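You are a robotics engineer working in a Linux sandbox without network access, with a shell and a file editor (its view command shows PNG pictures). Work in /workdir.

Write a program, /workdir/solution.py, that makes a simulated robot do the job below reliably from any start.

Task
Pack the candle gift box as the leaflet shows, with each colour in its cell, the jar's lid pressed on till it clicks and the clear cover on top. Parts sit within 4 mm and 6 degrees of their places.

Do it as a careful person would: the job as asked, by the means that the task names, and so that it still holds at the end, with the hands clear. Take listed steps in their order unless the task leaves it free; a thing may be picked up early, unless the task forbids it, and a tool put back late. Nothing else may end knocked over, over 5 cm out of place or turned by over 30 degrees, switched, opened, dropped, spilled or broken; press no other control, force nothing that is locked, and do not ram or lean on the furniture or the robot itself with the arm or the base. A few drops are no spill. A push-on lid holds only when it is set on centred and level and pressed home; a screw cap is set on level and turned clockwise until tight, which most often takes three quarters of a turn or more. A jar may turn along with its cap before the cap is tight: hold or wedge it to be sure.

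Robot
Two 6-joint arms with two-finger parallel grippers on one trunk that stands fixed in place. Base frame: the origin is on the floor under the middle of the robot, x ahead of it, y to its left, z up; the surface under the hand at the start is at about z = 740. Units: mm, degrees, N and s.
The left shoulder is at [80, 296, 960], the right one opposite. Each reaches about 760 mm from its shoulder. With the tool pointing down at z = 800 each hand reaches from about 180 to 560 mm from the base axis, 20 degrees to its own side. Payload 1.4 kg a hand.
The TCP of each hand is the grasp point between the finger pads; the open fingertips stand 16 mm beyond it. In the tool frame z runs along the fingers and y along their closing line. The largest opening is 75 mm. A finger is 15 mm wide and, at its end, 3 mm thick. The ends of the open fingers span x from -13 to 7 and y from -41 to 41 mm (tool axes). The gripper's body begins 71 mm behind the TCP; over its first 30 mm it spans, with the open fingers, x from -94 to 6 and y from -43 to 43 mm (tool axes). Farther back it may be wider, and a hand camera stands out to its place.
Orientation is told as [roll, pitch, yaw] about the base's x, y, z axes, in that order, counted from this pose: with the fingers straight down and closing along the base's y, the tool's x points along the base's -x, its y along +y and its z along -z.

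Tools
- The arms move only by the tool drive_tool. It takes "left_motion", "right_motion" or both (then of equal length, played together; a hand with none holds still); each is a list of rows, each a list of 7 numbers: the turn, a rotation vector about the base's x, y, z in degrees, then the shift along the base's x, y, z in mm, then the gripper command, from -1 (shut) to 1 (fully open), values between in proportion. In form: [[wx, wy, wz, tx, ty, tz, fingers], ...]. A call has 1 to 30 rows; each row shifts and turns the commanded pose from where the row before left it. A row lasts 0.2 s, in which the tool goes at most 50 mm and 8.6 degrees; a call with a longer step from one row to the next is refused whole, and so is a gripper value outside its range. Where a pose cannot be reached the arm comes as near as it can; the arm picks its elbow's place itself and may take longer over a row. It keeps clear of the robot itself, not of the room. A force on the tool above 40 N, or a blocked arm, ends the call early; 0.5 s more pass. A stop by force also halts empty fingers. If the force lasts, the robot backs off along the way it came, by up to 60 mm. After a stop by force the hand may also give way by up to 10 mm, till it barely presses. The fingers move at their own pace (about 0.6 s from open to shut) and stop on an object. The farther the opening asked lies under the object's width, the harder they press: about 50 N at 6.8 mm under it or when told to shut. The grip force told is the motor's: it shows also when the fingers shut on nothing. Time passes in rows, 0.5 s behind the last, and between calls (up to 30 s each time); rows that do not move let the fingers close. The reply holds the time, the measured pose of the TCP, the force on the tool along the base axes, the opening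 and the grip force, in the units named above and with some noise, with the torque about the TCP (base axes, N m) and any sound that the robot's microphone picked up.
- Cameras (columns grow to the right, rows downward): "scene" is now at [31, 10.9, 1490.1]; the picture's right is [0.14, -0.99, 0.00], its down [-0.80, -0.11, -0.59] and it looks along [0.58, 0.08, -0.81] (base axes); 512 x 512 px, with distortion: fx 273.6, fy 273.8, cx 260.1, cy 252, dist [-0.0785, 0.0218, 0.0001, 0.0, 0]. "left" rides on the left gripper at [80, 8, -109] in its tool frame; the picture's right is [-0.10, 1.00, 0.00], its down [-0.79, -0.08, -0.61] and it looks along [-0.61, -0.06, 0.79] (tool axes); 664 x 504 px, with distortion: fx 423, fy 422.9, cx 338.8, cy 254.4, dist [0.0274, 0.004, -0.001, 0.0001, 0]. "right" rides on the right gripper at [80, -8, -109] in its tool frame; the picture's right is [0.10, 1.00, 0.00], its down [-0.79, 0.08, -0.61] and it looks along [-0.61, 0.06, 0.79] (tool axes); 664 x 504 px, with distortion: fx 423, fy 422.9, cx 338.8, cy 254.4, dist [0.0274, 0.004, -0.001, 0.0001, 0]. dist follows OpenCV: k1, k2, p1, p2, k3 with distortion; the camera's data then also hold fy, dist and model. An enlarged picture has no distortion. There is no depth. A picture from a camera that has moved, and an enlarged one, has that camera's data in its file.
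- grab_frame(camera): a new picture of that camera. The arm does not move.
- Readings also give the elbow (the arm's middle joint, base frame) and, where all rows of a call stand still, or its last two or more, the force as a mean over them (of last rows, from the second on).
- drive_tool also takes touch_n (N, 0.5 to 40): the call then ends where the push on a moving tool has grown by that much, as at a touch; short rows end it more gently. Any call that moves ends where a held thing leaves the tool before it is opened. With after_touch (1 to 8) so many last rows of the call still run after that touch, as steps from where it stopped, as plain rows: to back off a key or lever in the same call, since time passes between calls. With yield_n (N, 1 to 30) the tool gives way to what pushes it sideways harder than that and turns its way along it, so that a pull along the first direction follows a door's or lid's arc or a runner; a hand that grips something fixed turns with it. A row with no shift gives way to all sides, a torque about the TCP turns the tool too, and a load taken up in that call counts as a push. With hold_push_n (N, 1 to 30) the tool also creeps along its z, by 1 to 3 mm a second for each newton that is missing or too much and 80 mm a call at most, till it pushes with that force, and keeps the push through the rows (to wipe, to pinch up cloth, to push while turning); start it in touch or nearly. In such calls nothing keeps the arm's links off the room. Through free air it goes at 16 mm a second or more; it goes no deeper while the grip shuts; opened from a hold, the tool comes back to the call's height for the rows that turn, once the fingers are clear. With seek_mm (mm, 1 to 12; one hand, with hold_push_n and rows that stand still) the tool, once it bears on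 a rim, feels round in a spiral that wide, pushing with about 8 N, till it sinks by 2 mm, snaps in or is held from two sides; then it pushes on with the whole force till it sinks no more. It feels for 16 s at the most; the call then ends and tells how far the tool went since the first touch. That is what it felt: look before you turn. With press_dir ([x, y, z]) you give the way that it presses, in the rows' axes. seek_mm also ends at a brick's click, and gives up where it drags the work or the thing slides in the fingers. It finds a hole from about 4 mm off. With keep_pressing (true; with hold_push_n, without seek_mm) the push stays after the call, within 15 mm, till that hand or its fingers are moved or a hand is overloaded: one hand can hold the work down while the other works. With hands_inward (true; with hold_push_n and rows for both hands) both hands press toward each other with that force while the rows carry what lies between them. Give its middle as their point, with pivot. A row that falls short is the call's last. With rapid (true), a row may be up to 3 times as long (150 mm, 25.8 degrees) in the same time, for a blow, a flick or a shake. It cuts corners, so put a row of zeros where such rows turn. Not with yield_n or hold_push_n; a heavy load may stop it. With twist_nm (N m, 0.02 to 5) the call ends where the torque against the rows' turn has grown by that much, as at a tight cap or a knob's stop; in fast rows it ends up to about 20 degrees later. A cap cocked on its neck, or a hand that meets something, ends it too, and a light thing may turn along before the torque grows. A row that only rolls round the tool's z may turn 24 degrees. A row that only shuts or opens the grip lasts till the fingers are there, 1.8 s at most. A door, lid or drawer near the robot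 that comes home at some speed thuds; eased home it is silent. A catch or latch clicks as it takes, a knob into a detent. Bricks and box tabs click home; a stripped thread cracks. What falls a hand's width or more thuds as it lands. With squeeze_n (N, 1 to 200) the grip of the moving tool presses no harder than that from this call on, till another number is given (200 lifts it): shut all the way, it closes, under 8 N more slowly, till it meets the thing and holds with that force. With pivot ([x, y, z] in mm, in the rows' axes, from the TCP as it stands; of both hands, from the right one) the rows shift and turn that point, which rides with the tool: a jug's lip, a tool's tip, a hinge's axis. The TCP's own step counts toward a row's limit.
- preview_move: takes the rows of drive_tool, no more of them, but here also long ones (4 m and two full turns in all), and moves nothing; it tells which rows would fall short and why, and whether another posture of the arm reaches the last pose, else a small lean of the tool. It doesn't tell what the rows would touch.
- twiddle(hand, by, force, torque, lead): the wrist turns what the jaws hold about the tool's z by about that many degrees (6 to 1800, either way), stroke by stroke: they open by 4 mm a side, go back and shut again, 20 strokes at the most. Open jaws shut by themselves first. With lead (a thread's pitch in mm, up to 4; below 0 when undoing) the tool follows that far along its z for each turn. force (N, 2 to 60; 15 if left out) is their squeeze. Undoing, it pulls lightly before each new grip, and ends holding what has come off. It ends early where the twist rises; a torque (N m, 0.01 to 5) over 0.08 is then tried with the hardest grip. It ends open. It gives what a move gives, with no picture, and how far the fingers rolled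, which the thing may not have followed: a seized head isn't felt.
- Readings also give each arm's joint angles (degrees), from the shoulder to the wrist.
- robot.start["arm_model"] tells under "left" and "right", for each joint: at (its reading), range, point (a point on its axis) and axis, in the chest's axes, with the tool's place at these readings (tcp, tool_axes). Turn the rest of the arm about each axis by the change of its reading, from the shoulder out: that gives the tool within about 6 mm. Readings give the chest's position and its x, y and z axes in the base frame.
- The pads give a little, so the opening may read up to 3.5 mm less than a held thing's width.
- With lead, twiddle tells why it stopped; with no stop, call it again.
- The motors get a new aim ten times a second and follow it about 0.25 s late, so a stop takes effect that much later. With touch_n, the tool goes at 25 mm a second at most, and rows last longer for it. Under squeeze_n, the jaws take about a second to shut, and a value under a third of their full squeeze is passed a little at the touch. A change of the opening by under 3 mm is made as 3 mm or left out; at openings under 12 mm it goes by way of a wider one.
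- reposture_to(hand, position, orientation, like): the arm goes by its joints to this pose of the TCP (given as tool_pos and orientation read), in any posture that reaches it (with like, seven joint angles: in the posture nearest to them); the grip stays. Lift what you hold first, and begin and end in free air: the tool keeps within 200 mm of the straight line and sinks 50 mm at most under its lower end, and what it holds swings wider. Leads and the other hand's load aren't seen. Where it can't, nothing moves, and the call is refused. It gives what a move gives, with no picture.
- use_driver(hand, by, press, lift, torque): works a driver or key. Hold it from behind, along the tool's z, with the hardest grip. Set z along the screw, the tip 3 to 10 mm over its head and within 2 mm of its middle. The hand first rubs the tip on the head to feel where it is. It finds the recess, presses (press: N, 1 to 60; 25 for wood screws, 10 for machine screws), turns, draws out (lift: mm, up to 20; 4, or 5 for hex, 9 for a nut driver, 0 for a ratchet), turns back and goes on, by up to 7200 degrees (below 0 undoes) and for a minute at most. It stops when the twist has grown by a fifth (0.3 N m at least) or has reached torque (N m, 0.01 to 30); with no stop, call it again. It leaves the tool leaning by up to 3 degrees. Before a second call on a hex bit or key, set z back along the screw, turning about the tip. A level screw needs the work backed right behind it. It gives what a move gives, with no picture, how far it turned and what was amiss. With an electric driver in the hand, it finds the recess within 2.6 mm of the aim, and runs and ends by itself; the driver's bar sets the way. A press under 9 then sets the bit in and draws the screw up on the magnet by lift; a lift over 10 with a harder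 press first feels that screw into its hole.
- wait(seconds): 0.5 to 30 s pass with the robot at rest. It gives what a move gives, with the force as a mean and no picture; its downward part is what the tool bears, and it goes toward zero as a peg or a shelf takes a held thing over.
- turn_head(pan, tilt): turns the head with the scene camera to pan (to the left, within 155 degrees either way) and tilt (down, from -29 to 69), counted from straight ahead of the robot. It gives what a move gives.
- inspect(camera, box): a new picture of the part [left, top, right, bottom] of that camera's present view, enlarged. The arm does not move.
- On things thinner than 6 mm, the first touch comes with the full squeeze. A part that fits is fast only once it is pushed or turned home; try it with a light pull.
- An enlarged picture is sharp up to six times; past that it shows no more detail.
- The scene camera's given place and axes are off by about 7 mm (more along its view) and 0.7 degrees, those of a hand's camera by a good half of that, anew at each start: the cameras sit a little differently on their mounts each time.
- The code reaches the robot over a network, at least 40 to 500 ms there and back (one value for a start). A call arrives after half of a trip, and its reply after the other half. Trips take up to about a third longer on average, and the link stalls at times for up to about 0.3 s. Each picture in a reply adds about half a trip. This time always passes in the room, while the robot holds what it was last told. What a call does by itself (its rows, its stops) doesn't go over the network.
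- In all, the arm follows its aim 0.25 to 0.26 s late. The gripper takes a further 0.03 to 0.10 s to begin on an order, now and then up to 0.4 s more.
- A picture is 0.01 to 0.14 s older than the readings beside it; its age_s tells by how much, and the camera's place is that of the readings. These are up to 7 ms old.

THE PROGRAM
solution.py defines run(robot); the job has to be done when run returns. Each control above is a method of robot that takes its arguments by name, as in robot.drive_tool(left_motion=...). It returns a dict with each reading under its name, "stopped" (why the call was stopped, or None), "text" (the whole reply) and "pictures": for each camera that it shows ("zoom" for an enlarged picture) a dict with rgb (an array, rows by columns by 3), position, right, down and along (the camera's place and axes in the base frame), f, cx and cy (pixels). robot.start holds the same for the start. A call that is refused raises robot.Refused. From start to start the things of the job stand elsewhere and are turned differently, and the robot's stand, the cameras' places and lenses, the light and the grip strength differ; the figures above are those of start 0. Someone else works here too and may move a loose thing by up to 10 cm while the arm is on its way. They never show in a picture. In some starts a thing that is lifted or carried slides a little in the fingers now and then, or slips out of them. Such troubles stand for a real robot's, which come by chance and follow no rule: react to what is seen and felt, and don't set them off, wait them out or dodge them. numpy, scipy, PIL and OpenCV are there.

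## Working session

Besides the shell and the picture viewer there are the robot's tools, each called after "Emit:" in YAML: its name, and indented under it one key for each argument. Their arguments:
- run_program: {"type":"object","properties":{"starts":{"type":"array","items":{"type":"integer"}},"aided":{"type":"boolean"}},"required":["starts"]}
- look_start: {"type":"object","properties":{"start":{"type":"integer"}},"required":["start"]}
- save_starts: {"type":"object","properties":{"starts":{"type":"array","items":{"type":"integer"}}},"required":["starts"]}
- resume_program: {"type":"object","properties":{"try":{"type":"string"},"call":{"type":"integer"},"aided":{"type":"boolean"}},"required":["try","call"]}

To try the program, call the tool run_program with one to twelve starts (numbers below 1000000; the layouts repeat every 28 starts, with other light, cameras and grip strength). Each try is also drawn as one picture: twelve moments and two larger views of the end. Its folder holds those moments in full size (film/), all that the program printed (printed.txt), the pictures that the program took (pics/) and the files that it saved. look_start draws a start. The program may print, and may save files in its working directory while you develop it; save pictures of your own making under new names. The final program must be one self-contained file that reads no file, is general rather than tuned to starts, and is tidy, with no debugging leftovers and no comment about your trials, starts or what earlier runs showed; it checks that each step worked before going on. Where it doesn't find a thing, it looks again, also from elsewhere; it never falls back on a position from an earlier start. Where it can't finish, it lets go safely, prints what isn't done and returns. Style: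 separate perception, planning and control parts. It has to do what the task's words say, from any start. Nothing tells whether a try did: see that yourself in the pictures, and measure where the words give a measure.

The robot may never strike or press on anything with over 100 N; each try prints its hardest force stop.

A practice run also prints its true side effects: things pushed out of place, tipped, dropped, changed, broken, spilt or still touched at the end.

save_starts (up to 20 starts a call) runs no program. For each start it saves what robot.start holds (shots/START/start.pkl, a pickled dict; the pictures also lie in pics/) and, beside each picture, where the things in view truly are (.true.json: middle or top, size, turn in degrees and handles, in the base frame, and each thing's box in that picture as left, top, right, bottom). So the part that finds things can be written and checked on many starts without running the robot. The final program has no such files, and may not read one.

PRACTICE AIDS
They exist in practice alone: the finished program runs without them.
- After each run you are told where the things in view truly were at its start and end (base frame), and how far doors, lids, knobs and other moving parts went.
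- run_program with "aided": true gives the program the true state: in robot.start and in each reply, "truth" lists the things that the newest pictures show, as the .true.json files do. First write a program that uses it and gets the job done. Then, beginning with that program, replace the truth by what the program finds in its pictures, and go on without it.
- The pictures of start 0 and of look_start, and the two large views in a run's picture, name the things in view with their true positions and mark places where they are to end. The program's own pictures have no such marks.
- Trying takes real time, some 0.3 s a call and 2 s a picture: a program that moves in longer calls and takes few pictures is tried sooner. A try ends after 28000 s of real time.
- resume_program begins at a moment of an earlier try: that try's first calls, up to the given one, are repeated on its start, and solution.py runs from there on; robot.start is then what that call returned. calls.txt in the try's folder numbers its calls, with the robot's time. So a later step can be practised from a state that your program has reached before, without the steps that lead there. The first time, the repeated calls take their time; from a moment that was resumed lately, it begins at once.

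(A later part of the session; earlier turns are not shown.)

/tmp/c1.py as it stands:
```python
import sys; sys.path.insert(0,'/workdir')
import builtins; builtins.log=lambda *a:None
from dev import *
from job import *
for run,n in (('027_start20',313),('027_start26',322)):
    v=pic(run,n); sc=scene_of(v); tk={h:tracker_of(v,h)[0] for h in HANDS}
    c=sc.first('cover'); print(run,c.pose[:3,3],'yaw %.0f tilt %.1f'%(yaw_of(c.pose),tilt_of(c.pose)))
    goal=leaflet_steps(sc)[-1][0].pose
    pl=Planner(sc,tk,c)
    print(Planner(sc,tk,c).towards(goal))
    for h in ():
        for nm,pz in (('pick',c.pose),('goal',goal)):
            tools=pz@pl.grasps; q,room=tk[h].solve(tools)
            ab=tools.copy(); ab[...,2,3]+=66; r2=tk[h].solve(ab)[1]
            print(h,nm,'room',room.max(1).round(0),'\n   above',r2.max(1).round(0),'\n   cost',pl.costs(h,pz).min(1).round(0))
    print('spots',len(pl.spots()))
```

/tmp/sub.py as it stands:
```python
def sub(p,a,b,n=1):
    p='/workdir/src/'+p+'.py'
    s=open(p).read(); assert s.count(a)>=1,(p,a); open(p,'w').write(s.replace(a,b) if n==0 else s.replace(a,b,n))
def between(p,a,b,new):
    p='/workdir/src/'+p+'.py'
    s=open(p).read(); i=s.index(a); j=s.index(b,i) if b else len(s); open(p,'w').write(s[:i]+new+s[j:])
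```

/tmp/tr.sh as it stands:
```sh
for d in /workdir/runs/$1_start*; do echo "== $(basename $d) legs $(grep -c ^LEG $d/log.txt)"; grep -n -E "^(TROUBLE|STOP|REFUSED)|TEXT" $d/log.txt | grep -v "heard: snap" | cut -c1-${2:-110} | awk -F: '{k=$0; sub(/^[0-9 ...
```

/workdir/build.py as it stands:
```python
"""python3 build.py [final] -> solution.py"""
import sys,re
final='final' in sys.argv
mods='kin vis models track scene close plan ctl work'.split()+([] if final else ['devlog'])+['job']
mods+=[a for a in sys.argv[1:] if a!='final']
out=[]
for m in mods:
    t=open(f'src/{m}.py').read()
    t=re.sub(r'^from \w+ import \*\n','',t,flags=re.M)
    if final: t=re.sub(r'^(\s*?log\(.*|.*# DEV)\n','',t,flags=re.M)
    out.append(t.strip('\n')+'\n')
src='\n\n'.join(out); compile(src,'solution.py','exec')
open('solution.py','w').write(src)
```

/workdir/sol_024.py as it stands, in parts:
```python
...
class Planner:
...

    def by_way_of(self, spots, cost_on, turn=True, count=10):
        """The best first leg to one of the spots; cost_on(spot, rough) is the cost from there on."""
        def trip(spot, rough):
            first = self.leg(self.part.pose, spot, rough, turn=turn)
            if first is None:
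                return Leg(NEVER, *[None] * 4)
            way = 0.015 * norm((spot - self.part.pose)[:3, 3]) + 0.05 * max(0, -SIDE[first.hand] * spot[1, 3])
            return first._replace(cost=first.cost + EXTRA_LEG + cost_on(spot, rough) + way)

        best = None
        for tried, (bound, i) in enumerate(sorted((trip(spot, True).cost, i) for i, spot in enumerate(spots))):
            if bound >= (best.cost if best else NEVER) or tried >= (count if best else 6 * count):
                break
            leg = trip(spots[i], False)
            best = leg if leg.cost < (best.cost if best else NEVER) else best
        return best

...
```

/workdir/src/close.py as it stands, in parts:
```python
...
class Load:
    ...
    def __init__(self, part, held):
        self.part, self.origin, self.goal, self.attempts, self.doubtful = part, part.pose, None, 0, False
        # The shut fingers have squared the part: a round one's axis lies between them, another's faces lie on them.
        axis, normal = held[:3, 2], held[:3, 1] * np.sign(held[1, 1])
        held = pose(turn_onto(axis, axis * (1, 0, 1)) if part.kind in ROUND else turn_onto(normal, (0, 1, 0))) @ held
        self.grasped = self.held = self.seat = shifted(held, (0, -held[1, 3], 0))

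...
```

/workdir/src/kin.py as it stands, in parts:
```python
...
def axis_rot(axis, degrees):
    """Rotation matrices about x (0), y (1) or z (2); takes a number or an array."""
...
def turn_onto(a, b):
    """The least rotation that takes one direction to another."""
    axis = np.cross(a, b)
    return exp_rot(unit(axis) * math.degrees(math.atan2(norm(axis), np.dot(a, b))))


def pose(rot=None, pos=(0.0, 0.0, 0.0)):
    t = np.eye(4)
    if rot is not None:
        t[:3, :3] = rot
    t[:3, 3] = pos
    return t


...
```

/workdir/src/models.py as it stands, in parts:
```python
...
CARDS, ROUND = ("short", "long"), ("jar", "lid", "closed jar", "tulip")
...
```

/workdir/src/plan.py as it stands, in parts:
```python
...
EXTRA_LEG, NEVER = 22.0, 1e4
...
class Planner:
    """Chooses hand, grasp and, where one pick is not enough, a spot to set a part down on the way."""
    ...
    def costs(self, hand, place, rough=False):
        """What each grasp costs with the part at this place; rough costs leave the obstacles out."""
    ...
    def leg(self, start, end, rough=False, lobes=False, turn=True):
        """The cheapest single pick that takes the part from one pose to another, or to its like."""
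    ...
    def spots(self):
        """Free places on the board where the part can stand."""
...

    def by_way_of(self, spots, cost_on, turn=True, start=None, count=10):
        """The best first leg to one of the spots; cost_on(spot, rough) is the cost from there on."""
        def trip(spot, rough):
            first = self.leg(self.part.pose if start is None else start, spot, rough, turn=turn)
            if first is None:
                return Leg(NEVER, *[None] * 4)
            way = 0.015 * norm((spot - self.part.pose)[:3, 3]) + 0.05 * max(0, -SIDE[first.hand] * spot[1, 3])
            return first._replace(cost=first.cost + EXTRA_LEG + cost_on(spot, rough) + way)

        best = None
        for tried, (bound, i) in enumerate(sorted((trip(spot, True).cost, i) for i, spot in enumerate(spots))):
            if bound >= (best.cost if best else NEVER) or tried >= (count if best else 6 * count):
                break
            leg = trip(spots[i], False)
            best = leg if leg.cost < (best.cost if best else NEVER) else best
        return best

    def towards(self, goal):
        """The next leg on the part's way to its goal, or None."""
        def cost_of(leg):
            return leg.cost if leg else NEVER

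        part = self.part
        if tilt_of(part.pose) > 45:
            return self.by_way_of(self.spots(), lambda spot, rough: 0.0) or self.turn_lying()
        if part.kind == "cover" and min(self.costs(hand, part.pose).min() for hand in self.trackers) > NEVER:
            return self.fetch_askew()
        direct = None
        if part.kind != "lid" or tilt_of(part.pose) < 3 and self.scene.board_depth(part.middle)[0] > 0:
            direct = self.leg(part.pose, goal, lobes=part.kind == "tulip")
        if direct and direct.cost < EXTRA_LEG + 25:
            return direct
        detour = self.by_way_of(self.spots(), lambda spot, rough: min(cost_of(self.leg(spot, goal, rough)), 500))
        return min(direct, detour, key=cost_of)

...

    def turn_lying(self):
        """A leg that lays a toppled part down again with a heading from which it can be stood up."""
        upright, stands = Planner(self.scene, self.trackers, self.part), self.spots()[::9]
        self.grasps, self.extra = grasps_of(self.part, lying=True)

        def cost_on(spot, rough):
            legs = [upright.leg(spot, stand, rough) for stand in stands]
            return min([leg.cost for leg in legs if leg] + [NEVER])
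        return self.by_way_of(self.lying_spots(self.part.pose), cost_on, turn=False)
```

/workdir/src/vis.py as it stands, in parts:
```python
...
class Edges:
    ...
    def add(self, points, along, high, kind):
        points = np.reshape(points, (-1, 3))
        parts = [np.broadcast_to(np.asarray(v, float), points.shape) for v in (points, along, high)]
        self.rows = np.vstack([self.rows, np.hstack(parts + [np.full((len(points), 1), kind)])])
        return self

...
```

View /tmp/m.png

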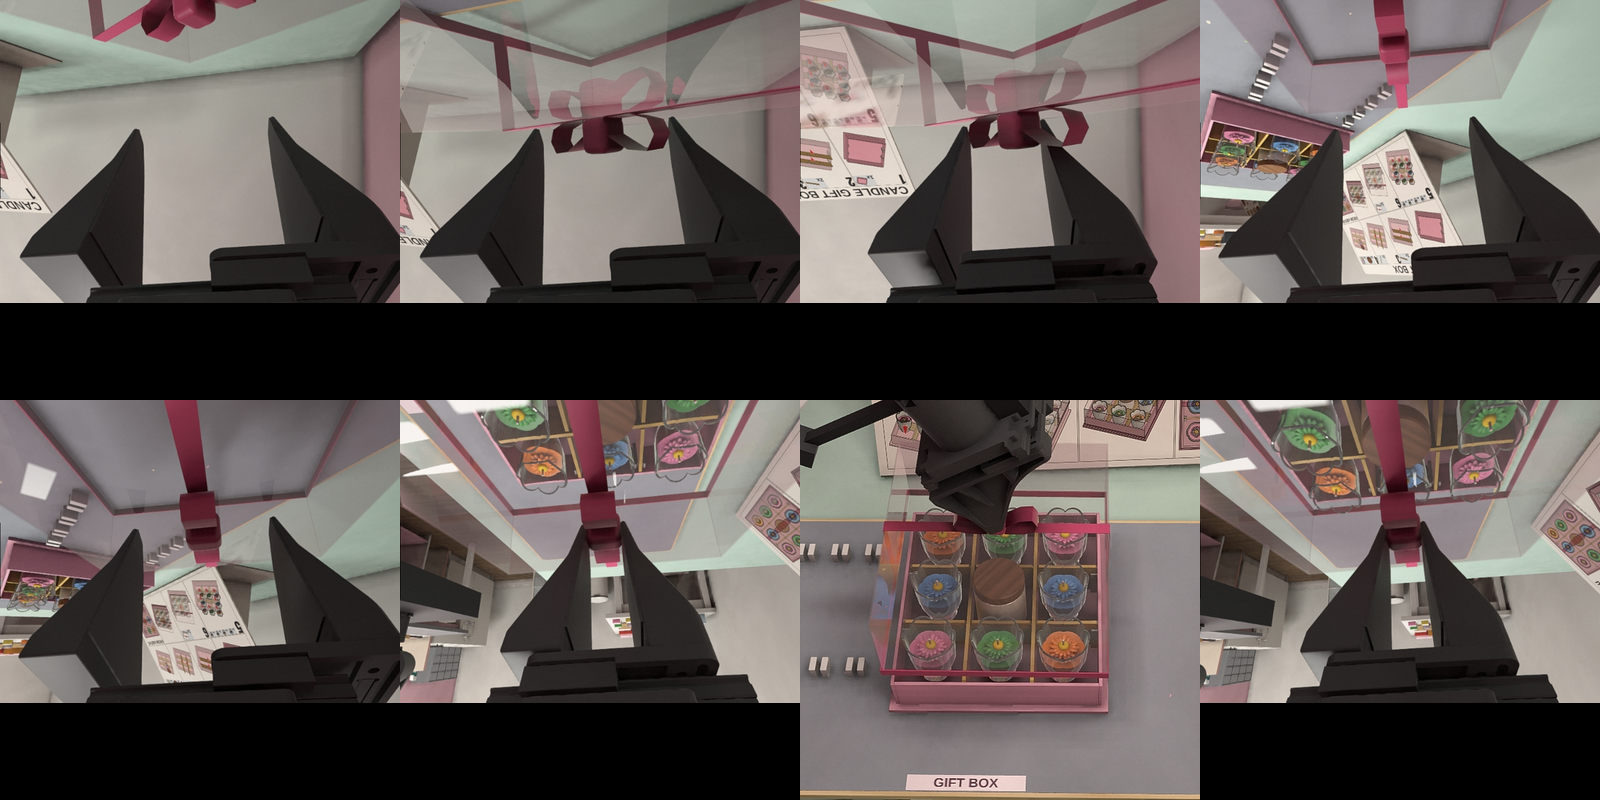

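```bash
cd /workdir; cat > /tmp/e5.py <<'EOF'
import sys; sys.path.insert(0,'/tmp')
from sub import *
between('plan','''        if part.kind == "cover" and min(self.costs''','''        direct = None''','')
between('plan','''        detour = self.by_way_of(self.spots(), lambda spot, rough: min(cost_of''','''    def turn_lying''','''        beyond_reach = part.kind == "cover" and min(self.costs(hand, part.pose).min() for hand in self.trackers) > NEVER
        first = self.askew() if beyond_reach else self
        detour = first.by_way_of(self.spots(), lambda spot, rough: min(cost_of(self.leg(spot, goal, rough)), 500))
        return min(direct, detour, key=cost_of)

    def askew(self):
        """A planner whose grasps take the cover's bow at a slant: they reach farther, but hold it less exactly."""
        planner, skews = Planner(self.scene, self.trackers, self.part), np.array([15, -15, 30, -30, 42, -42, 54, -54])
        planner.grasps = np.vstack([pose(axis_rot(2, skew)) @ self.grasps for skew in skews])
        planner.extra = np.add.outer(0.3 * np.abs(skews), self.extra).ravel()
        return planner

''')
sub('plan','def by_way_of(self, spots, cost_on, turn=True, start=None, count=10):','def by_way_of(self, spots, cost_on, turn=True, count=10):')
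sub('plan','first = self.leg(self.part.pose if start is None else start, spot, rough, turn=turn)','first = self.leg(self.part.pose, spot, rough, turn=turn)')
between('close','''        # The shut fingers have squared''','''        self.grasped =''','''        # The shut fingers have squared the part: a divider lies flat between them, and so does the axis of any other.
        axis, normal = held[:3, 2], held[:3, 1] * np.sign(held[1, 1])
        held = pose(turn_onto(normal, (0, 1, 0)) if part.kind in CARDS else turn_onto(axis, axis * (1, 0, 1))) @ held
''')
EOF
python3 /tmp/e5.py; python3 /tmp/c1.py | cut -c1-150; python3 build.py
```

```text
027_start20 [657.91 535.82 740.29] yaw 113 tilt 2.3
Leg(cost=np.float64(124.31123220676929), hand='left', part=<models.Part object at 0x7f1ec1852660>, pick=array([[ -0.66,   0.22,   0.72, 654.38],
       [  0.13,   0.97,  -0.19, 539.87],
       [ -0.74,  -0.03,  -0.67, 832.62],
       [  0.  ,   0.  ,   0.  ,   1.  ]]), drop=array([[ -1.  ,  -0.02,  -0.  , 524.28],
       [  0.02,  -1.  ,   0.  , 407.64],
       [  0.  ,  -0.  ,   1.  , 749.  ],
       [  0.  ,   0.  ,   0.  ,   1.  ]]))
spots 12
027_start26 [519.49 474.75 749.  ] yaw 110 tilt 0.0
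Leg(cost=np.float64(69.83442608038813), hand='left', part=<models.Part object at 0x7f1ec12a1d90>, pick=array([[ -0.52,   0.82,   0.24, 517.02],
       [  0.74,   0.57,  -0.35, 478.24],
       [ -0.42,   0.  ,  -0.91, 843.06],
       [  0.  ,   0.  ,   0.  ,   1.  ]]), drop=array([[ -1.  ,   0.  ,   0.  , 515.91],
       [ -0.  ,  -1.  ,  -0.  , 425.15],
       [ -0.  ,  -0.  ,   1.  , 749.  ],
       [  0.  ,   0.  ,   0.  ,   1.  ]]))
spots 12
```

Emit:
run_program:
  starts: [48,50,54,31,38,45,46,49,51,52,53,55]

```text
start 48: the program ran to its end; ended at 1017 s after 569 calls; force stops 0; side effects: none; picture: runs/030_start48/film.png
truly, at the start (base frame, mm): short card divider middle [533.0, 295.0, 766.0], turned 0.0 degrees; short card divider middle [533.0, 262.0, 766.0], turned 0.0 degrees; long card divider middle [533.0, 229.0, 766.0], turned 0.0 degrees; long card divider middle [533.0, 196.0, 766.0], turned 0.0 degrees; pink tulip gift candle middle [378.0, 94.0, 776.0], turned 41.0 degrees; pink tulip gift candle middle [357.0, -322.0, 776.0], turned 125.0 degrees; green tulip gift candle middle [566.0, -261.0, 776.0], turned -49.0 degrees; green tulip gift candle middle [717.0, -239.0, 760.0], turned -75.0 degrees; orange tulip gift candle middle [384.0, -151.0, 776.0], turned -158.0 degrees; orange tulip gift candle middle [326.0, -29.0, 767.0], turned 67.0 degrees; blue tulip gift candle middle [433.0, -406.0, 760.0], turned -175.0 degrees; blue tulip gift candle middle [524.0, -88.0, 776.0], turned 13.0 degrees; white jar candle middle [493.0, -185.0, 773.0], turned 165.0 degrees; clear box cover middle [645.0, 542.0, 791.0], turned -66.0 degrees; wooden jar lid middle [485.0, -267.0, 757.0], turned 94.0 degrees; gift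 box board middle [498.0, 90.0, 751.0], turned -90.0 degrees
truly, at the end (base frame, mm): short card divider middle [563.0, 65.0, 771.0], turned -90.0 degrees; short card divider middle [501.0, 65.0, 771.0], turned -90.0 degrees; long card divider middle [532.0, 37.0, 771.0], turned 0.0 degrees; long card divider middle [532.0, 95.0, 771.0], turned 0.0 degrees; pink tulip gift candle middle [594.0, 6.0, 781.0], turned 29.0 degrees; pink tulip gift candle middle [471.0, 124.0, 781.0], turned 150.0 degrees; green tulip gift candle middle [596.0, 67.0, 781.0], turned -30.0 degrees; green tulip gift candle middle [471.0, 66.0, 781.0], turned -91.0 degrees; orange tulip gift candle middle [471.0, 9.0, 781.0], turned -150.0 degrees; orange tulip gift candle middle [595.0, 122.0, 781.0], turned 90.0 degrees; blue tulip gift candle middle [534.0, 7.0, 781.0], turned 30.0 degrees; blue tulip gift candle middle [534.0, 122.0, 781.0], turned 30.0 degrees; white jar candle middle [533.0, 66.0, 778.0], turned -164.0 degrees; clear box cover middle [533.0, 65.0, 799.0], turned -90.0 degrees; wooden jar lid middle [533.0, 66.0, 804.0], turned 144.0 degrees
The gift box is packed.

start 50: the program ran to its end; ended at 1083 s after 584 calls; force stops 0; side effects: none; picture: runs/030_start50/film.png
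truly, at the start (base frame, mm): short card divider middle [433.0, 345.0, 766.0], turned 0.0 degrees; short card divider middle [433.0, 312.0, 766.0], turned 0.0 degrees; long card divider middle [433.0, 279.0, 766.0], turned 0.0 degrees; long card divider middle [433.0, 246.0, 766.0], turned 0.0 degrees; pink tulip gift candle middle [266.0, 26.0, 776.0], turned 39.0 degrees; pink tulip gift candle middle [471.0, -215.0, 776.0], turned -81.0 degrees; green tulip gift candle middle [388.0, -35.0, 776.0], turned -90.0 degrees; green tulip gift candle middle [224.0, -194.0, 767.0], turned -6.0 degrees; orange tulip gift candle middle [322.0, -286.0, 776.0], turned 70.0 degrees; orange tulip gift candle middle [291.0, 112.0, 776.0], turned -162.0 degrees; blue tulip gift candle middle [255.0, -69.0, 776.0], turned -104.0 degrees; blue tulip gift candle middle [468.0, -35.0, 776.0], turned -90.0 degrees; white jar candle middle [313.0, -184.0, 773.0], turned 153.0 degrees; clear box cover middle [419.0, 572.0, 794.0], turned 82.0 degrees; wooden jar lid middle [404.0, -290.0, 757.0], turned 21.0 degrees; gift box board middle [398.0, 140.0, 751.0], turned -90.0 degrees
truly, at the end (base frame, mm): short card divider middle [399.0, 118.0, 771.0], turned -91.0 degrees; short card divider middle [461.0, 118.0, 771.0], turned -91.0 degrees; long card divider middle [429.0, 89.0, 771.0], turned 0.0 degrees; long card divider middle [430.0, 147.0, 771.0], turned -1.0 degrees; pink tulip gift candle middle [369.0, 175.0, 781.0], turned 89.0 degrees; pink tulip gift candle middle [493.0, 57.0, 781.0], turned 7.0 degrees; green tulip gift candle middle [489.0, 117.0, 781.0], turned -89.0 degrees; green tulip gift candle middle [368.0, 116.0, 781.0], turned -148.0 degrees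; orange tulip gift candle middle [369.0, 61.0, 781.0], turned 89.0 degrees; orange tulip gift candle middle [493.0, 174.0, 781.0], turned -151.0 degrees; blue tulip gift candle middle [431.0, 175.0, 781.0], turned 28.0 degrees; blue tulip gift candle middle [431.0, 59.0, 781.0], turned -90.0 degrees; white jar candle middle [429.0, 118.0, 778.0], turned -177.0 degrees; clear box cover middle [431.0, 118.0, 799.0], turned -91.0 degrees; wooden jar lid middle [429.0, 118.0, 804.0], turned 70.0 degrees
The gift box is packed.

start 54: the program ran to its end; ended at 948 s after 543 calls; force stops 0; side effects: none; picture: runs/030_start54/film.png
truly, at the start (base frame, mm): short card divider middle [583.0, 295.0, 766.0], turned 0.0 degrees; short card divider middle [583.0, 262.0, 766.0], turned 0.0 degrees; long card divider middle [583.0, 229.0, 766.0], turned 0.0 degrees; long card divider middle [583.0, 196.0, 766.0], turned 0.0 degrees; pink tulip gift candle middle [376.0, -222.0, 767.0], turned 147.0 degrees; pink tulip gift candle middle [458.0, -84.0, 776.0], turned -164.0 degrees; green tulip gift candle middle [528.0, -408.0, 760.0], turned -18.0 degrees; green tulip gift candle middle [477.0, -167.0, 776.0], turned -102.0 degrees; orange tulip gift candle middle [556.0, -196.0, 776.0], turned 176.0 degrees; orange tulip gift candle middle [377.0, -110.0, 767.0], turned 165.0 degrees; blue tulip gift candle middle [552.0, -132.0, 776.0], turned -88.0 degrees; blue tulip gift candle middle [627.0, -310.0, 776.0], turned 54.0 degrees; white jar candle middle [374.0, -19.0, 768.0], turned 86.0 degrees; clear box cover middle [521.0, 463.0, 794.0], turned 110.0 degrees; wooden jar lid middle [430.0, -302.0, 757.0], turned -155.0 degrees
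truly, at the end (base frame, mm): short card divider middle [512.0, 67.0, 771.0], turned -90.0 degrees; short card divider middle [574.0, 67.0, 771.0], turned -90.0 degrees; long card divider middle [544.0, 38.0, 771.0], turned 0.0 degrees; long card divider middle [543.0, 96.0, 771.0], turned 0.0 degrees; pink tulip gift candle middle [606.0, 10.0, 781.0], turned 149.0 degrees; pink tulip gift candle middle [481.0, 125.0, 781.0], turned -151.0 degrees; green tulip gift candle middle [482.0, 67.0, 781.0], turned 90.0 degrees; green tulip gift candle middle [606.0, 67.0, 781.0], turned -30.0 degrees; orange tulip gift candle middle [482.0, 9.0, 781.0], turned -149.0 degrees; orange tulip gift candle middle [606.0, 124.0, 781.0], turned 150.0 degrees; blue tulip gift candle middle [543.0, 124.0, 781.0], turned -90.0 degrees; blue tulip gift candle middle [545.0, 8.0, 781.0], turned 90.0 degrees; white jar candle middle [544.0, 67.0, 778.0], turned 35.0 degrees; clear box cover middle [543.0, 66.0, 799.0], turned 90.0 degrees; wooden jar lid middle [544.0, 67.0, 804.0], turned -125.0 degrees
The gift box is packed.

start 31: the program ran to its end; ended at 766 s after 459 calls; force stops 0; side effects: none; picture: runs/030_start31/film.png
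truly, at the start (base frame, mm): short card divider middle [483.0, 195.0, 766.0], turned 0.0 degrees; short card divider middle [483.0, 162.0, 766.0], turned 0.0 degrees; long card divider middle [483.0, 129.0, 766.0], turned 0.0 degrees; long card divider middle [483.0, 96.0, 766.0], turned 0.0 degrees; pink tulip gift candle middle [410.0, -185.0, 776.0], turned -39.0 degrees; pink tulip gift candle middle [275.0, -100.0, 767.0], turned -166.0 degrees; green tulip gift candle middle [280.0, -199.0, 767.0], turned -152.0 degrees; green tulip gift candle middle [349.0, -277.0, 776.0], turned 22.0 degrees; orange tulip gift candle middle [456.0, -418.0, 776.0], turned -90.0 degrees; orange tulip gift candle middle [381.0, -438.0, 776.0], turned -56.0 degrees; blue tulip gift candle middle [277.0, -398.0, 767.0], turned -153.0 degrees; blue tulip gift candle middle [514.0, -305.0, 776.0], turned 112.0 degrees; white jar candle middle [438.0, -261.0, 773.0], turned -90.0 degrees; clear box cover middle [481.0, 360.0, 794.0], turned 157.0 degrees; shallow pink gift box middle [483.0, -35.0, 768.0], turned -90.0 degrees; gift box board middle [448.0, -10.0, 751.0], turned -90.0 degrees
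truly, at the end (base frame, mm): short card divider middle [452.0, -35.0, 771.0], turned -90.0 degrees; short card divider middle [514.0, -35.0, 771.0], turned -90.0 degrees; long card divider middle [483.0, -64.0, 771.0], turned 0.0 degrees; long card divider middle [483.0, -6.0, 771.0], turned 0.0 degrees; pink tulip gift candle middle [546.0, -92.0, 781.0], turned -31.0 degrees; pink tulip gift candle middle [422.0, 23.0, 781.0], turned -151.0 degrees; green tulip gift candle middle [421.0, -35.0, 781.0], turned 151.0 degrees; green tulip gift candle middle [546.0, -36.0, 781.0], turned 30.0 degrees; orange tulip gift candle middle [546.0, 22.0, 781.0], turned -30.0 degrees; orange tulip gift candle middle [422.0, -92.0, 781.0], turned 30.0 degrees; blue tulip gift candle middle [484.0, -92.0, 781.0], turned -30.0 degrees; blue tulip gift candle middle [484.0, 25.0, 781.0], turned 150.0 degrees; white jar candle middle [484.0, -36.0, 778.0], turned -49.0 degrees; clear box cover middle [484.0, -36.0, 799.0], turned 90.0 degrees; wooden jar lid middle [484.0, -36.0, 804.0], turned 171.0 degrees
The gift box is packed.

start 38: the program ran to its end; ended at 975 s after 464 calls; force stops 0; side effects: none; picture: runs/030_start38/film.png
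truly, at the start (base frame, mm): short card divider middle [483.0, 245.0, 766.0], turned 0.0 degrees; short card divider middle [483.0, 212.0, 766.0], turned 0.0 degrees; long card divider middle [483.0, 179.0, 766.0], turned 0.0 degrees; long card divider middle [483.0, 146.0, 766.0], turned 0.0 degrees; pink tulip gift candle middle [334.0, -111.0, 776.0], turned -65.0 degrees; pink tulip gift candle middle [370.0, -352.0, 776.0], turned 106.0 degrees; green tulip gift candle middle [278.0, -376.0, 767.0], turned -12.0 degrees; green tulip gift candle middle [594.0, -352.0, 776.0], turned -17.0 degrees; orange tulip gift candle middle [427.0, -271.0, 776.0], turned 56.0 degrees; orange tulip gift candle middle [440.0, -149.0, 776.0], turned 165.0 degrees; blue tulip gift candle middle [331.0, -226.0, 776.0], turned -47.0 degrees; blue tulip gift candle middle [518.0, -135.0, 776.0], turned -90.0 degrees; white jar candle middle [519.0, -202.0, 773.0], turned -39.0 degrees; clear box cover middle [419.0, 445.0, 794.0], turned 144.0 degrees; wooden jar lid middle [482.0, -355.0, 757.0], turned 49.0 degrees; gift box board middle [448.0, 40.0, 751.0], turned -90.0 degrees
truly, at the end (base frame, mm): short card divider middle [450.0, 15.0, 771.0], turned -91.0 degrees; short card divider middle [512.0, 14.0, 771.0], turned -91.0 degrees; long card divider middle [481.0, -15.0, 771.0], turned -1.0 degrees; long card divider middle [482.0, 43.0, 771.0], turned 0.0 degrees; pink tulip gift candle middle [421.0, 72.0, 781.0], turned -31.0 degrees; pink tulip gift candle middle [542.0, -43.0, 781.0], turned 149.0 degrees; green tulip gift candle middle [420.0, 16.0, 781.0], turned -30.0 degrees; green tulip gift candle middle [544.0, 15.0, 781.0], turned 29.0 degrees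; orange tulip gift candle middle [420.0, -43.0, 781.0], turned 90.0 degrees; orange tulip gift candle middle [545.0, 72.0, 781.0], turned 150.0 degrees; blue tulip gift candle middle [482.0, -43.0, 781.0], turned -30.0 degrees; blue tulip gift candle middle [483.0, 74.0, 781.0], turned -31.0 degrees; white jar candle middle [481.0, 15.0, 778.0], turned 1.0 degrees; clear box cover middle [481.0, 14.0, 799.0], turned 90.0 degrees; wooden jar lid middle [481.0, 15.0, 804.0], turned 100.0 degrees
The gift box is packed.

start 45: the program ran to its end; ended at 973 s after 521 calls; force stops 0; side effects: none; picture: runs/030_start45/film.png
truly, at the start (base frame, mm): short card divider middle [483.0, 245.0, 766.0], turned 0.0 degrees; short card divider middle [483.0, 212.0, 766.0], turned 0.0 degrees; long card divider middle [483.0, 179.0, 766.0], turned 0.0 degrees; long card divider middle [483.0, 146.0, 766.0], turned 0.0 degrees; pink tulip gift candle middle [366.0, -191.0, 776.0], turned 67.0 degrees; pink tulip gift candle middle [414.0, -351.0, 776.0], turned 7.0 degrees; green tulip gift candle middle [319.0, -17.0, 776.0], turned -81.0 degrees; green tulip gift candle middle [312.0, -84.0, 776.0], turned -69.0 degrees; orange tulip gift candle middle [467.0, -285.0, 776.0], turned -66.0 degrees; orange tulip gift candle middle [339.0, -398.0, 776.0], turned -39.0 degrees; blue tulip gift candle middle [348.0, -325.0, 776.0], turned 92.0 degrees; blue tulip gift candle middle [443.0, -196.0, 776.0], turned 99.0 degrees; white jar candle middle [272.0, -184.0, 768.0], turned 116.0 degrees; clear box cover middle [531.0, 406.0, 794.0], turned -27.0 degrees; wooden jar lid middle [543.0, -389.0, 757.0], turned -132.0 degrees; shallow pink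 gift box middle [483.0, 15.0, 768.0], turned -90.0 degrees
truly, at the end (base frame, mm): short card divider middle [513.0, 17.0, 771.0], turned -90.0 degrees; short card divider middle [451.0, 16.0, 771.0], turned -90.0 degrees; long card divider middle [483.0, -12.0, 771.0], turned 0.0 degrees; long card divider middle [482.0, 45.0, 771.0], turned 0.0 degrees; pink tulip gift candle middle [545.0, -40.0, 781.0], turned 90.0 degrees; pink tulip gift candle middle [421.0, 74.0, 781.0], turned 89.0 degrees; green tulip gift candle middle [546.0, 19.0, 781.0], turned -89.0 degrees; green tulip gift candle middle [421.0, 17.0, 781.0], turned -89.0 degrees; orange tulip gift candle middle [542.0, 76.0, 781.0], turned -31.0 degrees; orange tulip gift candle middle [422.0, -41.0, 781.0], turned 29.0 degrees; blue tulip gift candle middle [485.0, -43.0, 781.0], turned 150.0 degrees; blue tulip gift candle middle [483.0, 76.0, 781.0], turned 150.0 degrees; white jar candle middle [483.0, 19.0, 778.0], turned 159.0 degrees; clear box cover middle [483.0, 18.0, 799.0], turned -90.0 degrees; wooden jar lid middle [483.0, 19.0, 804.0], turned -91.0 degrees
The gift box is packed.

start 46: the program ran to its end; ended at 986 s after 481 calls; force stops 0; side effects: none; picture: runs/030_start46/film.png
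truly, at the start (base frame, mm): short card divider middle [433.0, 345.0, 766.0], turned 0.0 degrees; short card divider middle [433.0, 312.0, 766.0], turned 0.0 degrees; long card divider middle [433.0, 279.0, 766.0], turned 0.0 degrees; long card divider middle [433.0, 246.0, 766.0], turned 0.0 degrees; pink tulip gift candle middle [270.0, 177.0, 776.0], turned 57.0 degrees; pink tulip gift candle middle [469.0, -154.0, 776.0], turned 148.0 degrees; green tulip gift candle middle [460.0, -294.0, 776.0], turned 53.0 degrees; green tulip gift candle middle [250.0, -261.0, 776.0], turned 85.0 degrees; orange tulip gift candle middle [361.0, -220.0, 776.0], turned 103.0 degrees; orange tulip gift candle middle [291.0, -110.0, 776.0], turned -59.0 degrees; blue tulip gift candle middle [253.0, 73.0, 776.0], turned -1.0 degrees; blue tulip gift candle middle [385.0, -37.0, 776.0], turned 26.0 degrees; white jar candle middle [367.0, -134.0, 773.0], turned -142.0 degrees; clear box cover middle [407.0, 497.0, 794.0], turned -138.0 degrees; wooden jar lid middle [547.0, -224.0, 757.0], turned -38.0 degrees; shallow pink gift box middle [433.0, 115.0, 768.0], turned -90.0 degrees
truly, at the end (base frame, mm): short card divider middle [401.0, 115.0, 771.0], turned -90.0 degrees; short card divider middle [463.0, 115.0, 771.0], turned -90.0 degrees; long card divider middle [432.0, 86.0, 771.0], turned 0.0 degrees; long card divider middle [432.0, 144.0, 771.0], turned 0.0 degrees; pink tulip gift candle middle [494.0, 57.0, 781.0], turned -29.0 degrees; pink tulip gift candle middle [372.0, 174.0, 781.0], turned -149.0 degrees; green tulip gift candle middle [493.0, 114.0, 781.0], turned 90.0 degrees; green tulip gift candle middle [371.0, 115.0, 781.0], turned -150.0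 degrees; orange tulip gift candle middle [371.0, 58.0, 781.0], turned 150.0 degrees; orange tulip gift candle middle [495.0, 173.0, 781.0], turned -29.0 degrees; blue tulip gift candle middle [433.0, 57.0, 781.0], turned -90.0 degrees; blue tulip gift candle middle [430.0, 175.0, 781.0], turned 30.0 degrees; white jar candle middle [432.0, 115.0, 778.0], turned -141.0 degrees; clear box cover middle [433.0, 115.0, 799.0], turned 90.0 degrees; wooden jar lid middle [432.0, 115.0, 804.0], turned 2.0 degrees
The gift box is packed.

start 49: the program ran to its end; ended at 887 s after 527 calls; force stops 0; side effects: none; picture: runs/030_start49/film.png
truly, at the start (base frame, mm): short card divider middle [483.0, 345.0, 766.0], turned 0.0 degrees; short card divider middle [483.0, 312.0, 766.0], turned 0.0 degrees; long card divider middle [483.0, 279.0, 766.0], turned 0.0 degrees; long card divider middle [483.0, 246.0, 766.0], turned 0.0 degrees; pink tulip gift candle middle [338.0, 142.0, 776.0], turned -126.0 degrees; pink tulip gift candle middle [518.0, -111.0, 776.0], turned -90.0 degrees; green tulip gift candle middle [326.0, -269.0, 776.0], turned -153.0 degrees; green tulip gift candle middle [457.0, -22.0, 776.0], turned -10.0 degrees; orange tulip gift candle middle [389.0, -38.0, 776.0], turned 103.0 degrees; orange tulip gift candle middle [439.0, -107.0, 776.0], turned -100.0 degrees; blue tulip gift candle middle [579.0, -260.0, 776.0], turned 112.0 degrees; blue tulip gift candle middle [279.0, -79.0, 767.0], turned 64.0 degrees; white jar candle middle [280.0, -168.0, 769.0], turned -77.0 degrees; clear box cover middle [517.0, 506.0, 793.0], turned 87.0 degrees; wooden jar lid middle [400.0, -283.0, 757.0], turned -10.0 degrees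; gift box board middle [448.0, 140.0, 751.0], turned -90.0 degrees
truly, at the end (base frame, mm): short card divider middle [452.0, 115.0, 771.0], turned -90.0 degrees; short card divider middle [514.0, 115.0, 771.0], turned -90.0 degrees; long card divider middle [483.0, 86.0, 771.0], turned 0.0 degrees; long card divider middle [483.0, 144.0, 771.0], turned 0.0 degrees; pink tulip gift candle middle [545.0, 56.0, 781.0], turned -151.0 degrees; pink tulip gift candle middle [421.0, 173.0, 781.0], turned -90.0 degrees; green tulip gift candle middle [421.0, 114.0, 781.0], turned -150.0 degrees; green tulip gift candle middle [544.0, 114.0, 781.0], turned -31.0 degrees; orange tulip gift candle middle [545.0, 170.0, 781.0], turned 89.0 degrees; orange tulip gift candle middle [421.0, 57.0, 781.0], turned -90.0 degrees; blue tulip gift candle middle [484.0, 57.0, 781.0], turned 30.0 degrees; blue tulip gift candle middle [483.0, 173.0, 781.0], turned 90.0 degrees; white jar candle middle [484.0, 114.0, 778.0], turned -36.0 degrees; clear box cover middle [484.0, 114.0, 799.0], turned -90.0 degrees; wooden jar lid middle [484.0, 114.0, 804.0], turned 40.0 degrees
The gift box is packed.

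start 51: the program ran to its end; ended at 826 s after 492 calls; force stops 0; side effects: none; picture: runs/030_start51/film.png
truly, at the start (base frame, mm): short card divider middle [433.0, 195.0, 766.0], turned 0.0 degrees; short card divider middle [433.0, 162.0, 766.0], turned 0.0 degrees; long card divider middle [433.0, 129.0, 766.0], turned 0.0 degrees; long card divider middle [433.0, 96.0, 766.0], turned 0.0 degrees; pink tulip gift candle middle [344.0, -189.0, 776.0], turned -10.0 degrees; pink tulip gift candle middle [439.0, -212.0, 776.0], turned 61.0 degrees; green tulip gift candle middle [273.0, 134.0, 776.0], turned 27.0 degrees; green tulip gift candle middle [375.0, -323.0, 776.0], turned 136.0 degrees; orange tulip gift candle middle [283.0, -423.0, 776.0], turned -160.0 degrees; orange tulip gift candle middle [525.0, -417.0, 776.0], turned -144.0 degrees; blue tulip gift candle middle [292.0, -347.0, 776.0], turned -117.0 degrees; blue tulip gift candle middle [451.0, -403.0, 776.0], turned -3.0 degrees; white jar candle middle [227.0, -220.0, 768.0], turned -171.0 degrees; clear box cover middle [369.0, 397.0, 794.0], turned 78.0 degrees; wooden jar lid middle [388.0, -410.0, 757.0], turned 90.0 degrees; gift box board middle [398.0, -10.0, 751.0], turned -90.0 degrees
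truly, at the end (base frame, mm): short card divider middle [464.0, -36.0, 771.0], turned -90.0 degrees; short card divider middle [402.0, -36.0, 771.0], turned -90.0 degrees; long card divider middle [432.0, -65.0, 771.0], turned 0.0 degrees; long card divider middle [433.0, -8.0, 771.0], turned 0.0 degrees; pink tulip gift candle middle [372.0, 22.0, 781.0], turned 30.0 degrees; pink tulip gift candle middle [495.0, -93.0, 781.0], turned 89.0 degrees; green tulip gift candle middle [372.0, -37.0, 781.0], turned -31.0 degrees; green tulip gift candle middle [494.0, -36.0, 781.0], turned -150.0 degrees; orange tulip gift candle middle [371.0, -93.0, 781.0], turned -30.0 degrees; orange tulip gift candle middle [495.0, 23.0, 781.0], turned -90.0 degrees; blue tulip gift candle middle [435.0, 22.0, 781.0], turned 29.0 degrees; blue tulip gift candle middle [435.0, -95.0, 781.0], turned 90.0 degrees; white jar candle middle [432.0, -36.0, 778.0], turned -41.0 degrees; clear box cover middle [433.0, -37.0, 799.0], turned -90.0 degrees; wooden jar lid middle [432.0, -36.0, 804.0], turned 120.0 degrees
The gift box is packed.

start 52: the program ran to its end; ended at 934 s after 534 calls; force stops 0; side effects: none; picture: runs/030_start52/film.png
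truly, at the start (base frame, mm): short card divider middle [483.0, 195.0, 766.0], turned 0.0 degrees; short card divider middle [483.0, 162.0, 766.0], turned 0.0 degrees; long card divider middle [483.0, 129.0, 766.0], turned 0.0 degrees; long card divider middle [483.0, 96.0, 766.0], turned 0.0 degrees; pink tulip gift candle middle [555.0, -407.0, 776.0], turned 88.0 degrees; pink tulip gift candle middle [340.0, -417.0, 776.0], turned -63.0 degrees; green tulip gift candle middle [329.0, -349.0, 776.0], turned 2.0 degrees; green tulip gift candle middle [323.0, -186.0, 776.0], turned 59.0 degrees; orange tulip gift candle middle [518.0, -337.0, 776.0], turned -90.0 degrees; orange tulip gift candle middle [401.0, -185.0, 776.0], turned -44.0 degrees; blue tulip gift candle middle [306.0, -84.0, 776.0], turned 155.0 degrees; blue tulip gift candle middle [441.0, -362.0, 776.0], turned -140.0 degrees; white jar candle middle [438.0, -261.0, 773.0], turned -90.0 degrees; clear box cover middle [439.0, 415.0, 794.0], turned -96.0 degrees; wooden jar lid middle [429.0, -446.0, 757.0], turned 142.0 degrees
truly, at the end (base frame, mm): short card divider middle [516.0, -34.0, 771.0], turned -90.0 degrees; short card divider middle [454.0, -34.0, 771.0], turned -90.0 degrees; long card divider middle [485.0, -64.0, 771.0], turned 0.0 degrees; long card divider middle [485.0, -6.0, 771.0], turned 0.0 degrees; pink tulip gift candle middle [548.0, -94.0, 781.0], turned 149.0 degrees; pink tulip gift candle middle [423.0, 24.0, 781.0], turned 30.0 degrees; green tulip gift candle middle [423.0, -35.0, 781.0], turned 90.0 degrees; green tulip gift candle middle [547.0, -34.0, 781.0], turned 90.0 degrees; orange tulip gift candle middle [423.0, -93.0, 781.0], turned 31.0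 degrees; orange tulip gift candle middle [548.0, 23.0, 781.0], turned -30.0 degrees; blue tulip gift candle middle [485.0, 21.0, 781.0], turned -150.0 degrees; blue tulip gift candle middle [487.0, -93.0, 781.0], turned -91.0 degrees; white jar candle middle [486.0, -34.0, 778.0], turned -39.0 degrees; clear box cover middle [486.0, -35.0, 799.0], turned 90.0 degrees; wooden jar lid middle [486.0, -34.0, 804.0], turned -168.0 degrees
The gift box is packed.

start 53: the program ran to its end; ended at 828 s after 485 calls; force stops 0; side effects: none; picture: runs/030_start53/film.png
truly, at the start (base frame, mm): short card divider middle [533.0, 245.0, 766.0], turned 0.0 degrees; short card divider middle [533.0, 212.0, 766.0], turned 0.0 degrees; long card divider middle [533.0, 179.0, 766.0], turned 0.0 degrees; long card divider middle [533.0, 146.0, 766.0], turned 0.0 degrees; pink tulip gift candle middle [498.0, -197.0, 776.0], turned -83.0 degrees; pink tulip gift candle middle [328.0, -172.0, 767.0], turned -101.0 degrees; green tulip gift candle middle [574.0, -135.0, 776.0], turned 159.0 degrees; green tulip gift candle middle [559.0, -294.0, 776.0], turned 140.0 degrees; orange tulip gift candle middle [358.0, -35.0, 776.0], turned 24.0 degrees; orange tulip gift candle middle [408.0, -211.0, 776.0], turned -90.0 degrees; blue tulip gift candle middle [529.0, -366.0, 776.0], turned -107.0 degrees; blue tulip gift candle middle [420.0, -357.0, 776.0], turned -149.0 degrees; white jar candle middle [332.0, -322.0, 769.0], turned 60.0 degrees; clear box cover middle [557.0, 419.0, 794.0], turned 163.0 degrees; wooden jar lid middle [576.0, -218.0, 757.0], turned 167.0 degrees
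truly, at the end (base frame, mm): short card divider middle [500.0, 16.0, 771.0], turned -90.0 degrees; short card divider middle [562.0, 16.0, 771.0], turned -90.0 degrees; long card divider middle [531.0, -13.0, 771.0], turned 0.0 degrees; long card divider middle [531.0, 45.0, 771.0], turned 0.0 degrees; pink tulip gift candle middle [592.0, -43.0, 781.0], turned -30.0 degrees; pink tulip gift candle middle [469.0, 72.0, 781.0], turned -91.0 degrees; green tulip gift candle middle [593.0, 16.0, 781.0], turned -150.0 degrees; green tulip gift candle middle [470.0, 15.0, 781.0], turned -147.0 degrees; orange tulip gift candle middle [592.0, 72.0, 781.0], turned 30.0 degrees; orange tulip gift candle middle [471.0, -41.0, 781.0], turned -30.0 degrees; blue tulip gift candle middle [533.0, -43.0, 781.0], turned -30.0 degrees; blue tulip gift candle middle [531.0, 73.0, 781.0], turned -88.0 degrees; white jar candle middle [533.0, 16.0, 778.0], turned 40.0 degrees; clear box cover middle [532.0, 15.0, 799.0], turned 90.0 degrees; wooden jar lid middle [533.0, 16.0, 804.0], turned -141.0 degrees
The gift box is packed.

start 55: the program ran to its end; ended at 865 s after 520 calls; force stops 0; side effects: none; picture: runs/030_start55/film.png
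truly, at the start (base frame, mm): short card divider middle [483.0, 345.0, 766.0], turned 0.0 degrees; short card divider middle [483.0, 312.0, 766.0], turned 0.0 degrees; long card divider middle [483.0, 279.0, 766.0], turned 0.0 degrees; long card divider middle [483.0, 246.0, 766.0], turned 0.0 degrees; pink tulip gift candle middle [337.0, 25.0, 776.0], turned -146.0 degrees; pink tulip gift candle middle [491.0, -162.0, 776.0], turned -63.0 degrees; green tulip gift candle middle [405.0, -201.0, 776.0], turned -21.0 degrees; green tulip gift candle middle [278.0, -44.0, 767.0], turned -180.0 degrees; orange tulip gift candle middle [348.0, -272.0, 776.0], turned -7.0 degrees; orange tulip gift candle middle [555.0, -291.0, 776.0], turned 119.0 degrees; blue tulip gift candle middle [310.0, -191.0, 776.0], turned 26.0 degrees; blue tulip gift candle middle [518.0, -35.0, 776.0], turned -90.0 degrees; white jar candle middle [363.0, -77.0, 773.0], turned 46.0 degrees; clear box cover middle [545.0, 515.0, 793.0], turned 92.0 degrees; wooden jar lid middle [445.0, -309.0, 754.0], turned 158.0 degrees; gift box board middle [448.0, 140.0, 751.0], turned -90.0 degrees
truly, at the end (base frame, mm): short card divider middle [451.0, 116.0, 771.0], turned -90.0 degrees; short card divider middle [513.0, 116.0, 771.0], turned -90.0 degrees; long card divider middle [482.0, 87.0, 771.0], turned 0.0 degrees; long card divider middle [482.0, 146.0, 771.0], turned 0.0 degrees; pink tulip gift candle middle [545.0, 55.0, 781.0], turned -151.0 degrees; pink tulip gift candle middle [420.0, 175.0, 781.0], turned -30.0 degrees; green tulip gift candle middle [419.0, 116.0, 781.0], turned 30.0 degrees; green tulip gift candle middle [543.0, 114.0, 781.0], turned -150.0 degrees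; orange tulip gift candle middle [544.0, 174.0, 781.0], turned 29.0 degrees; orange tulip gift candle middle [422.0, 57.0, 781.0], turned 151.0 degrees; blue tulip gift candle middle [484.0, 175.0, 781.0], turned 30.0 degrees; blue tulip gift candle middle [483.0, 58.0, 781.0], turned -90.0 degrees; white jar candle middle [483.0, 114.0, 778.0], turned 46.0 degrees; clear box cover middle [483.0, 117.0, 799.0], turned -90.0 degrees; wooden jar lid middle [483.0, 114.0, 804.0], turned -42.0 degrees
The gift box is packed.
```

```bash
cd /workdir; bash /tmp/tr.sh 030 160 8; ls runs/030_start50 | grep -v "^v"; grep -n "LEG.*pink" -A22 runs/030_start50/log.txt | grep -v "step\|travel\|rise" | cut -c1-170 | head -50; tail -3 runs/030_start50/printed.txt | cut -c1-300
```

```text
== 030_start31 legs 15
== 030_start38 legs 15
== 030_start45 legs 16
290:TROUBLE the lid does not go into its place
== 030_start46 legs 16
556:STOP stopped in row 7 (left hand): the held thing left the tool; the commanded pose is now the measured one [] [-29.08  29.62  81.58  59.69  93.53  11.36]
557:TROUBLE the left hand was stopped: stopped in row 7 (left hand): the held thing left the tool; the commanded pose is now the measured one
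558:TROUBLE the cover slipped out
== 030_start48 legs 21
== 030_start49 legs 19
457:TROUBLE the blue tulip is not where it was
== 030_start50 legs 21
247:TROUBLE the jar is not where it was
322:TROUBLE the lid does not go into its place
478:STOP stopped in row 8 (right hand): the held thing left the tool; the commanded pose is now the measured one [] [38.18 50.55 61.67 36.41 82.39 -5.15]
479:TROUBLE the right hand was stopped: stopped in row 8 (right hand): the held thing left the tool; the commanded pose is now the measured one
480:TROUBLE the pink tulip slipped out
== 030_start51 legs 15
== 030_start52 legs 17
220:TROUBLE the long divider does not go into its place
577:TROUBLE the orange tulip was not caught
== 030_start53 legs 15
== 030_start54 legs 18
== 030_start55 legs 17
calls.txt
film
film.png
log.txt
pics
plays.pkl
printed.txt
solution.py
427:LEG 480 pink tulip right cost 12 [ 478.12 -212.97  776.  ] -> [500.45  60.56 754.  ] [ 0.42 -0.01 -0.91]
431-      settle 1 [-0.22  0.62 -0.06 -1.47 -0.37  1.47]
433-      settle 0 [-0.13  0.28 -0.53 -0.46 -0.59 -0.9 ]
434-   gripped 41.8 [-0.1   0.3  -0.52 -0.76 -0.4  -1.1 ]
440-      settle 1 [-0.23 -0.39  0.72 -0.47  0.7   0.62]
442-      settle 1 [-0.1  -0.11  0.18  0.14  0.36  2.07]
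--
463:LEG 627 pink tulip right cost 16 [503.93  63.43 781.02] -> [500.45  60.55 754.  ] [ 0.34  0.39 -0.86]
467-      settle 0 [ 0.27 -0.27  0.02 -0.45  1.42  1.72]
476-      settle 6 [-0.15 -0.29  0.59  0.19  0.17  1.22]
477-   gripped 41.8 [-0.1  -0.24  0.54  0.1   0.17  1.31]
478-STOP stopped in row 8 (right hand): the held thing left the tool; the commanded pose is now the measured one [] [38.18 50.55 61.67 36.41 82.39 -5.15]
479-TROUBLE the right hand was stopped: stopped in row 8 (right hand): the held thing left the tool; the commanded pose is now the measured one
480-TROUBLE the pink tulip slipped out
482-   box v109 score 409 share 0.82 [ 0.    0.   -0.09]
483-SURVEY 14 box [439.67 119.73] -1.19
484-      pink tulip [ 61.03 -51.2    4.99] tilt 0.0 yaw 1.2 share 0.76
485:LEG 572 pink tulip left cost 22 [499.62  67.28 780.99] -> [500.45  60.46 754.  ] [ 0.05 -0.3  -0.95]
490-      settle 1 [ 0.41  0.78 -0.24  0.48  0.53  3.18]
493-      settle 0 [ 0.03  0.25  1.12  0.56 -0.09 -0.14]
494-   gripped 42.2 [ 0.03  0.34  1.11  0.15 -0.19 -0.35]
501-      settle 2 [ 0.12  0.66  0.39 -1.32 -0.08 -0.24]
503-      settle 1 [ 0.14  0.16 -0.33  0.24  0.87  0.55]
--
580:LEG 767 pink tulip left cost 10 [276.46  29.89 774.13] -> [378.92 179.08 754.  ] [ 0.01 -0.17 -0.99]
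583:LEG 821 pink tulip left cost 10 [273.79  24.2  779.58] -> [378.92 179.08 754.  ] [-0.05 -0.21 -0.98]
586-      settle 0 [-0.12  0.04  0.07  1.65 -0.76  0.45]
590-      settle 2 [ 0.35  0.35 -0.34 -0.24  0.82  0.6 ]
591-   gripped 41.8 [ 0.35  0.35 -0.33 -0.05  1.02  0.6 ]
596-      settle 0 [-1.87 -0.65  0.6  -0.1  -1.68 -1.4 ]
597-      settle 0 [-0.09  0.31  0.1  -0.52  0.81 -0.69]
600-      settle 0 [-0.2   0.34  0.17 -0.54  0.14 -1.14]
601-   lower 0
602-   push [-0. -0. -1.] 0.0 [-0.23  0.04  0.11 -0.32  0.17 -0.57] [0.7 0.3 0.6]
603-      settle 0 [-0.23  0.04  0.11 -0.32  0.17 -0.07]
The gift box is packed.
```

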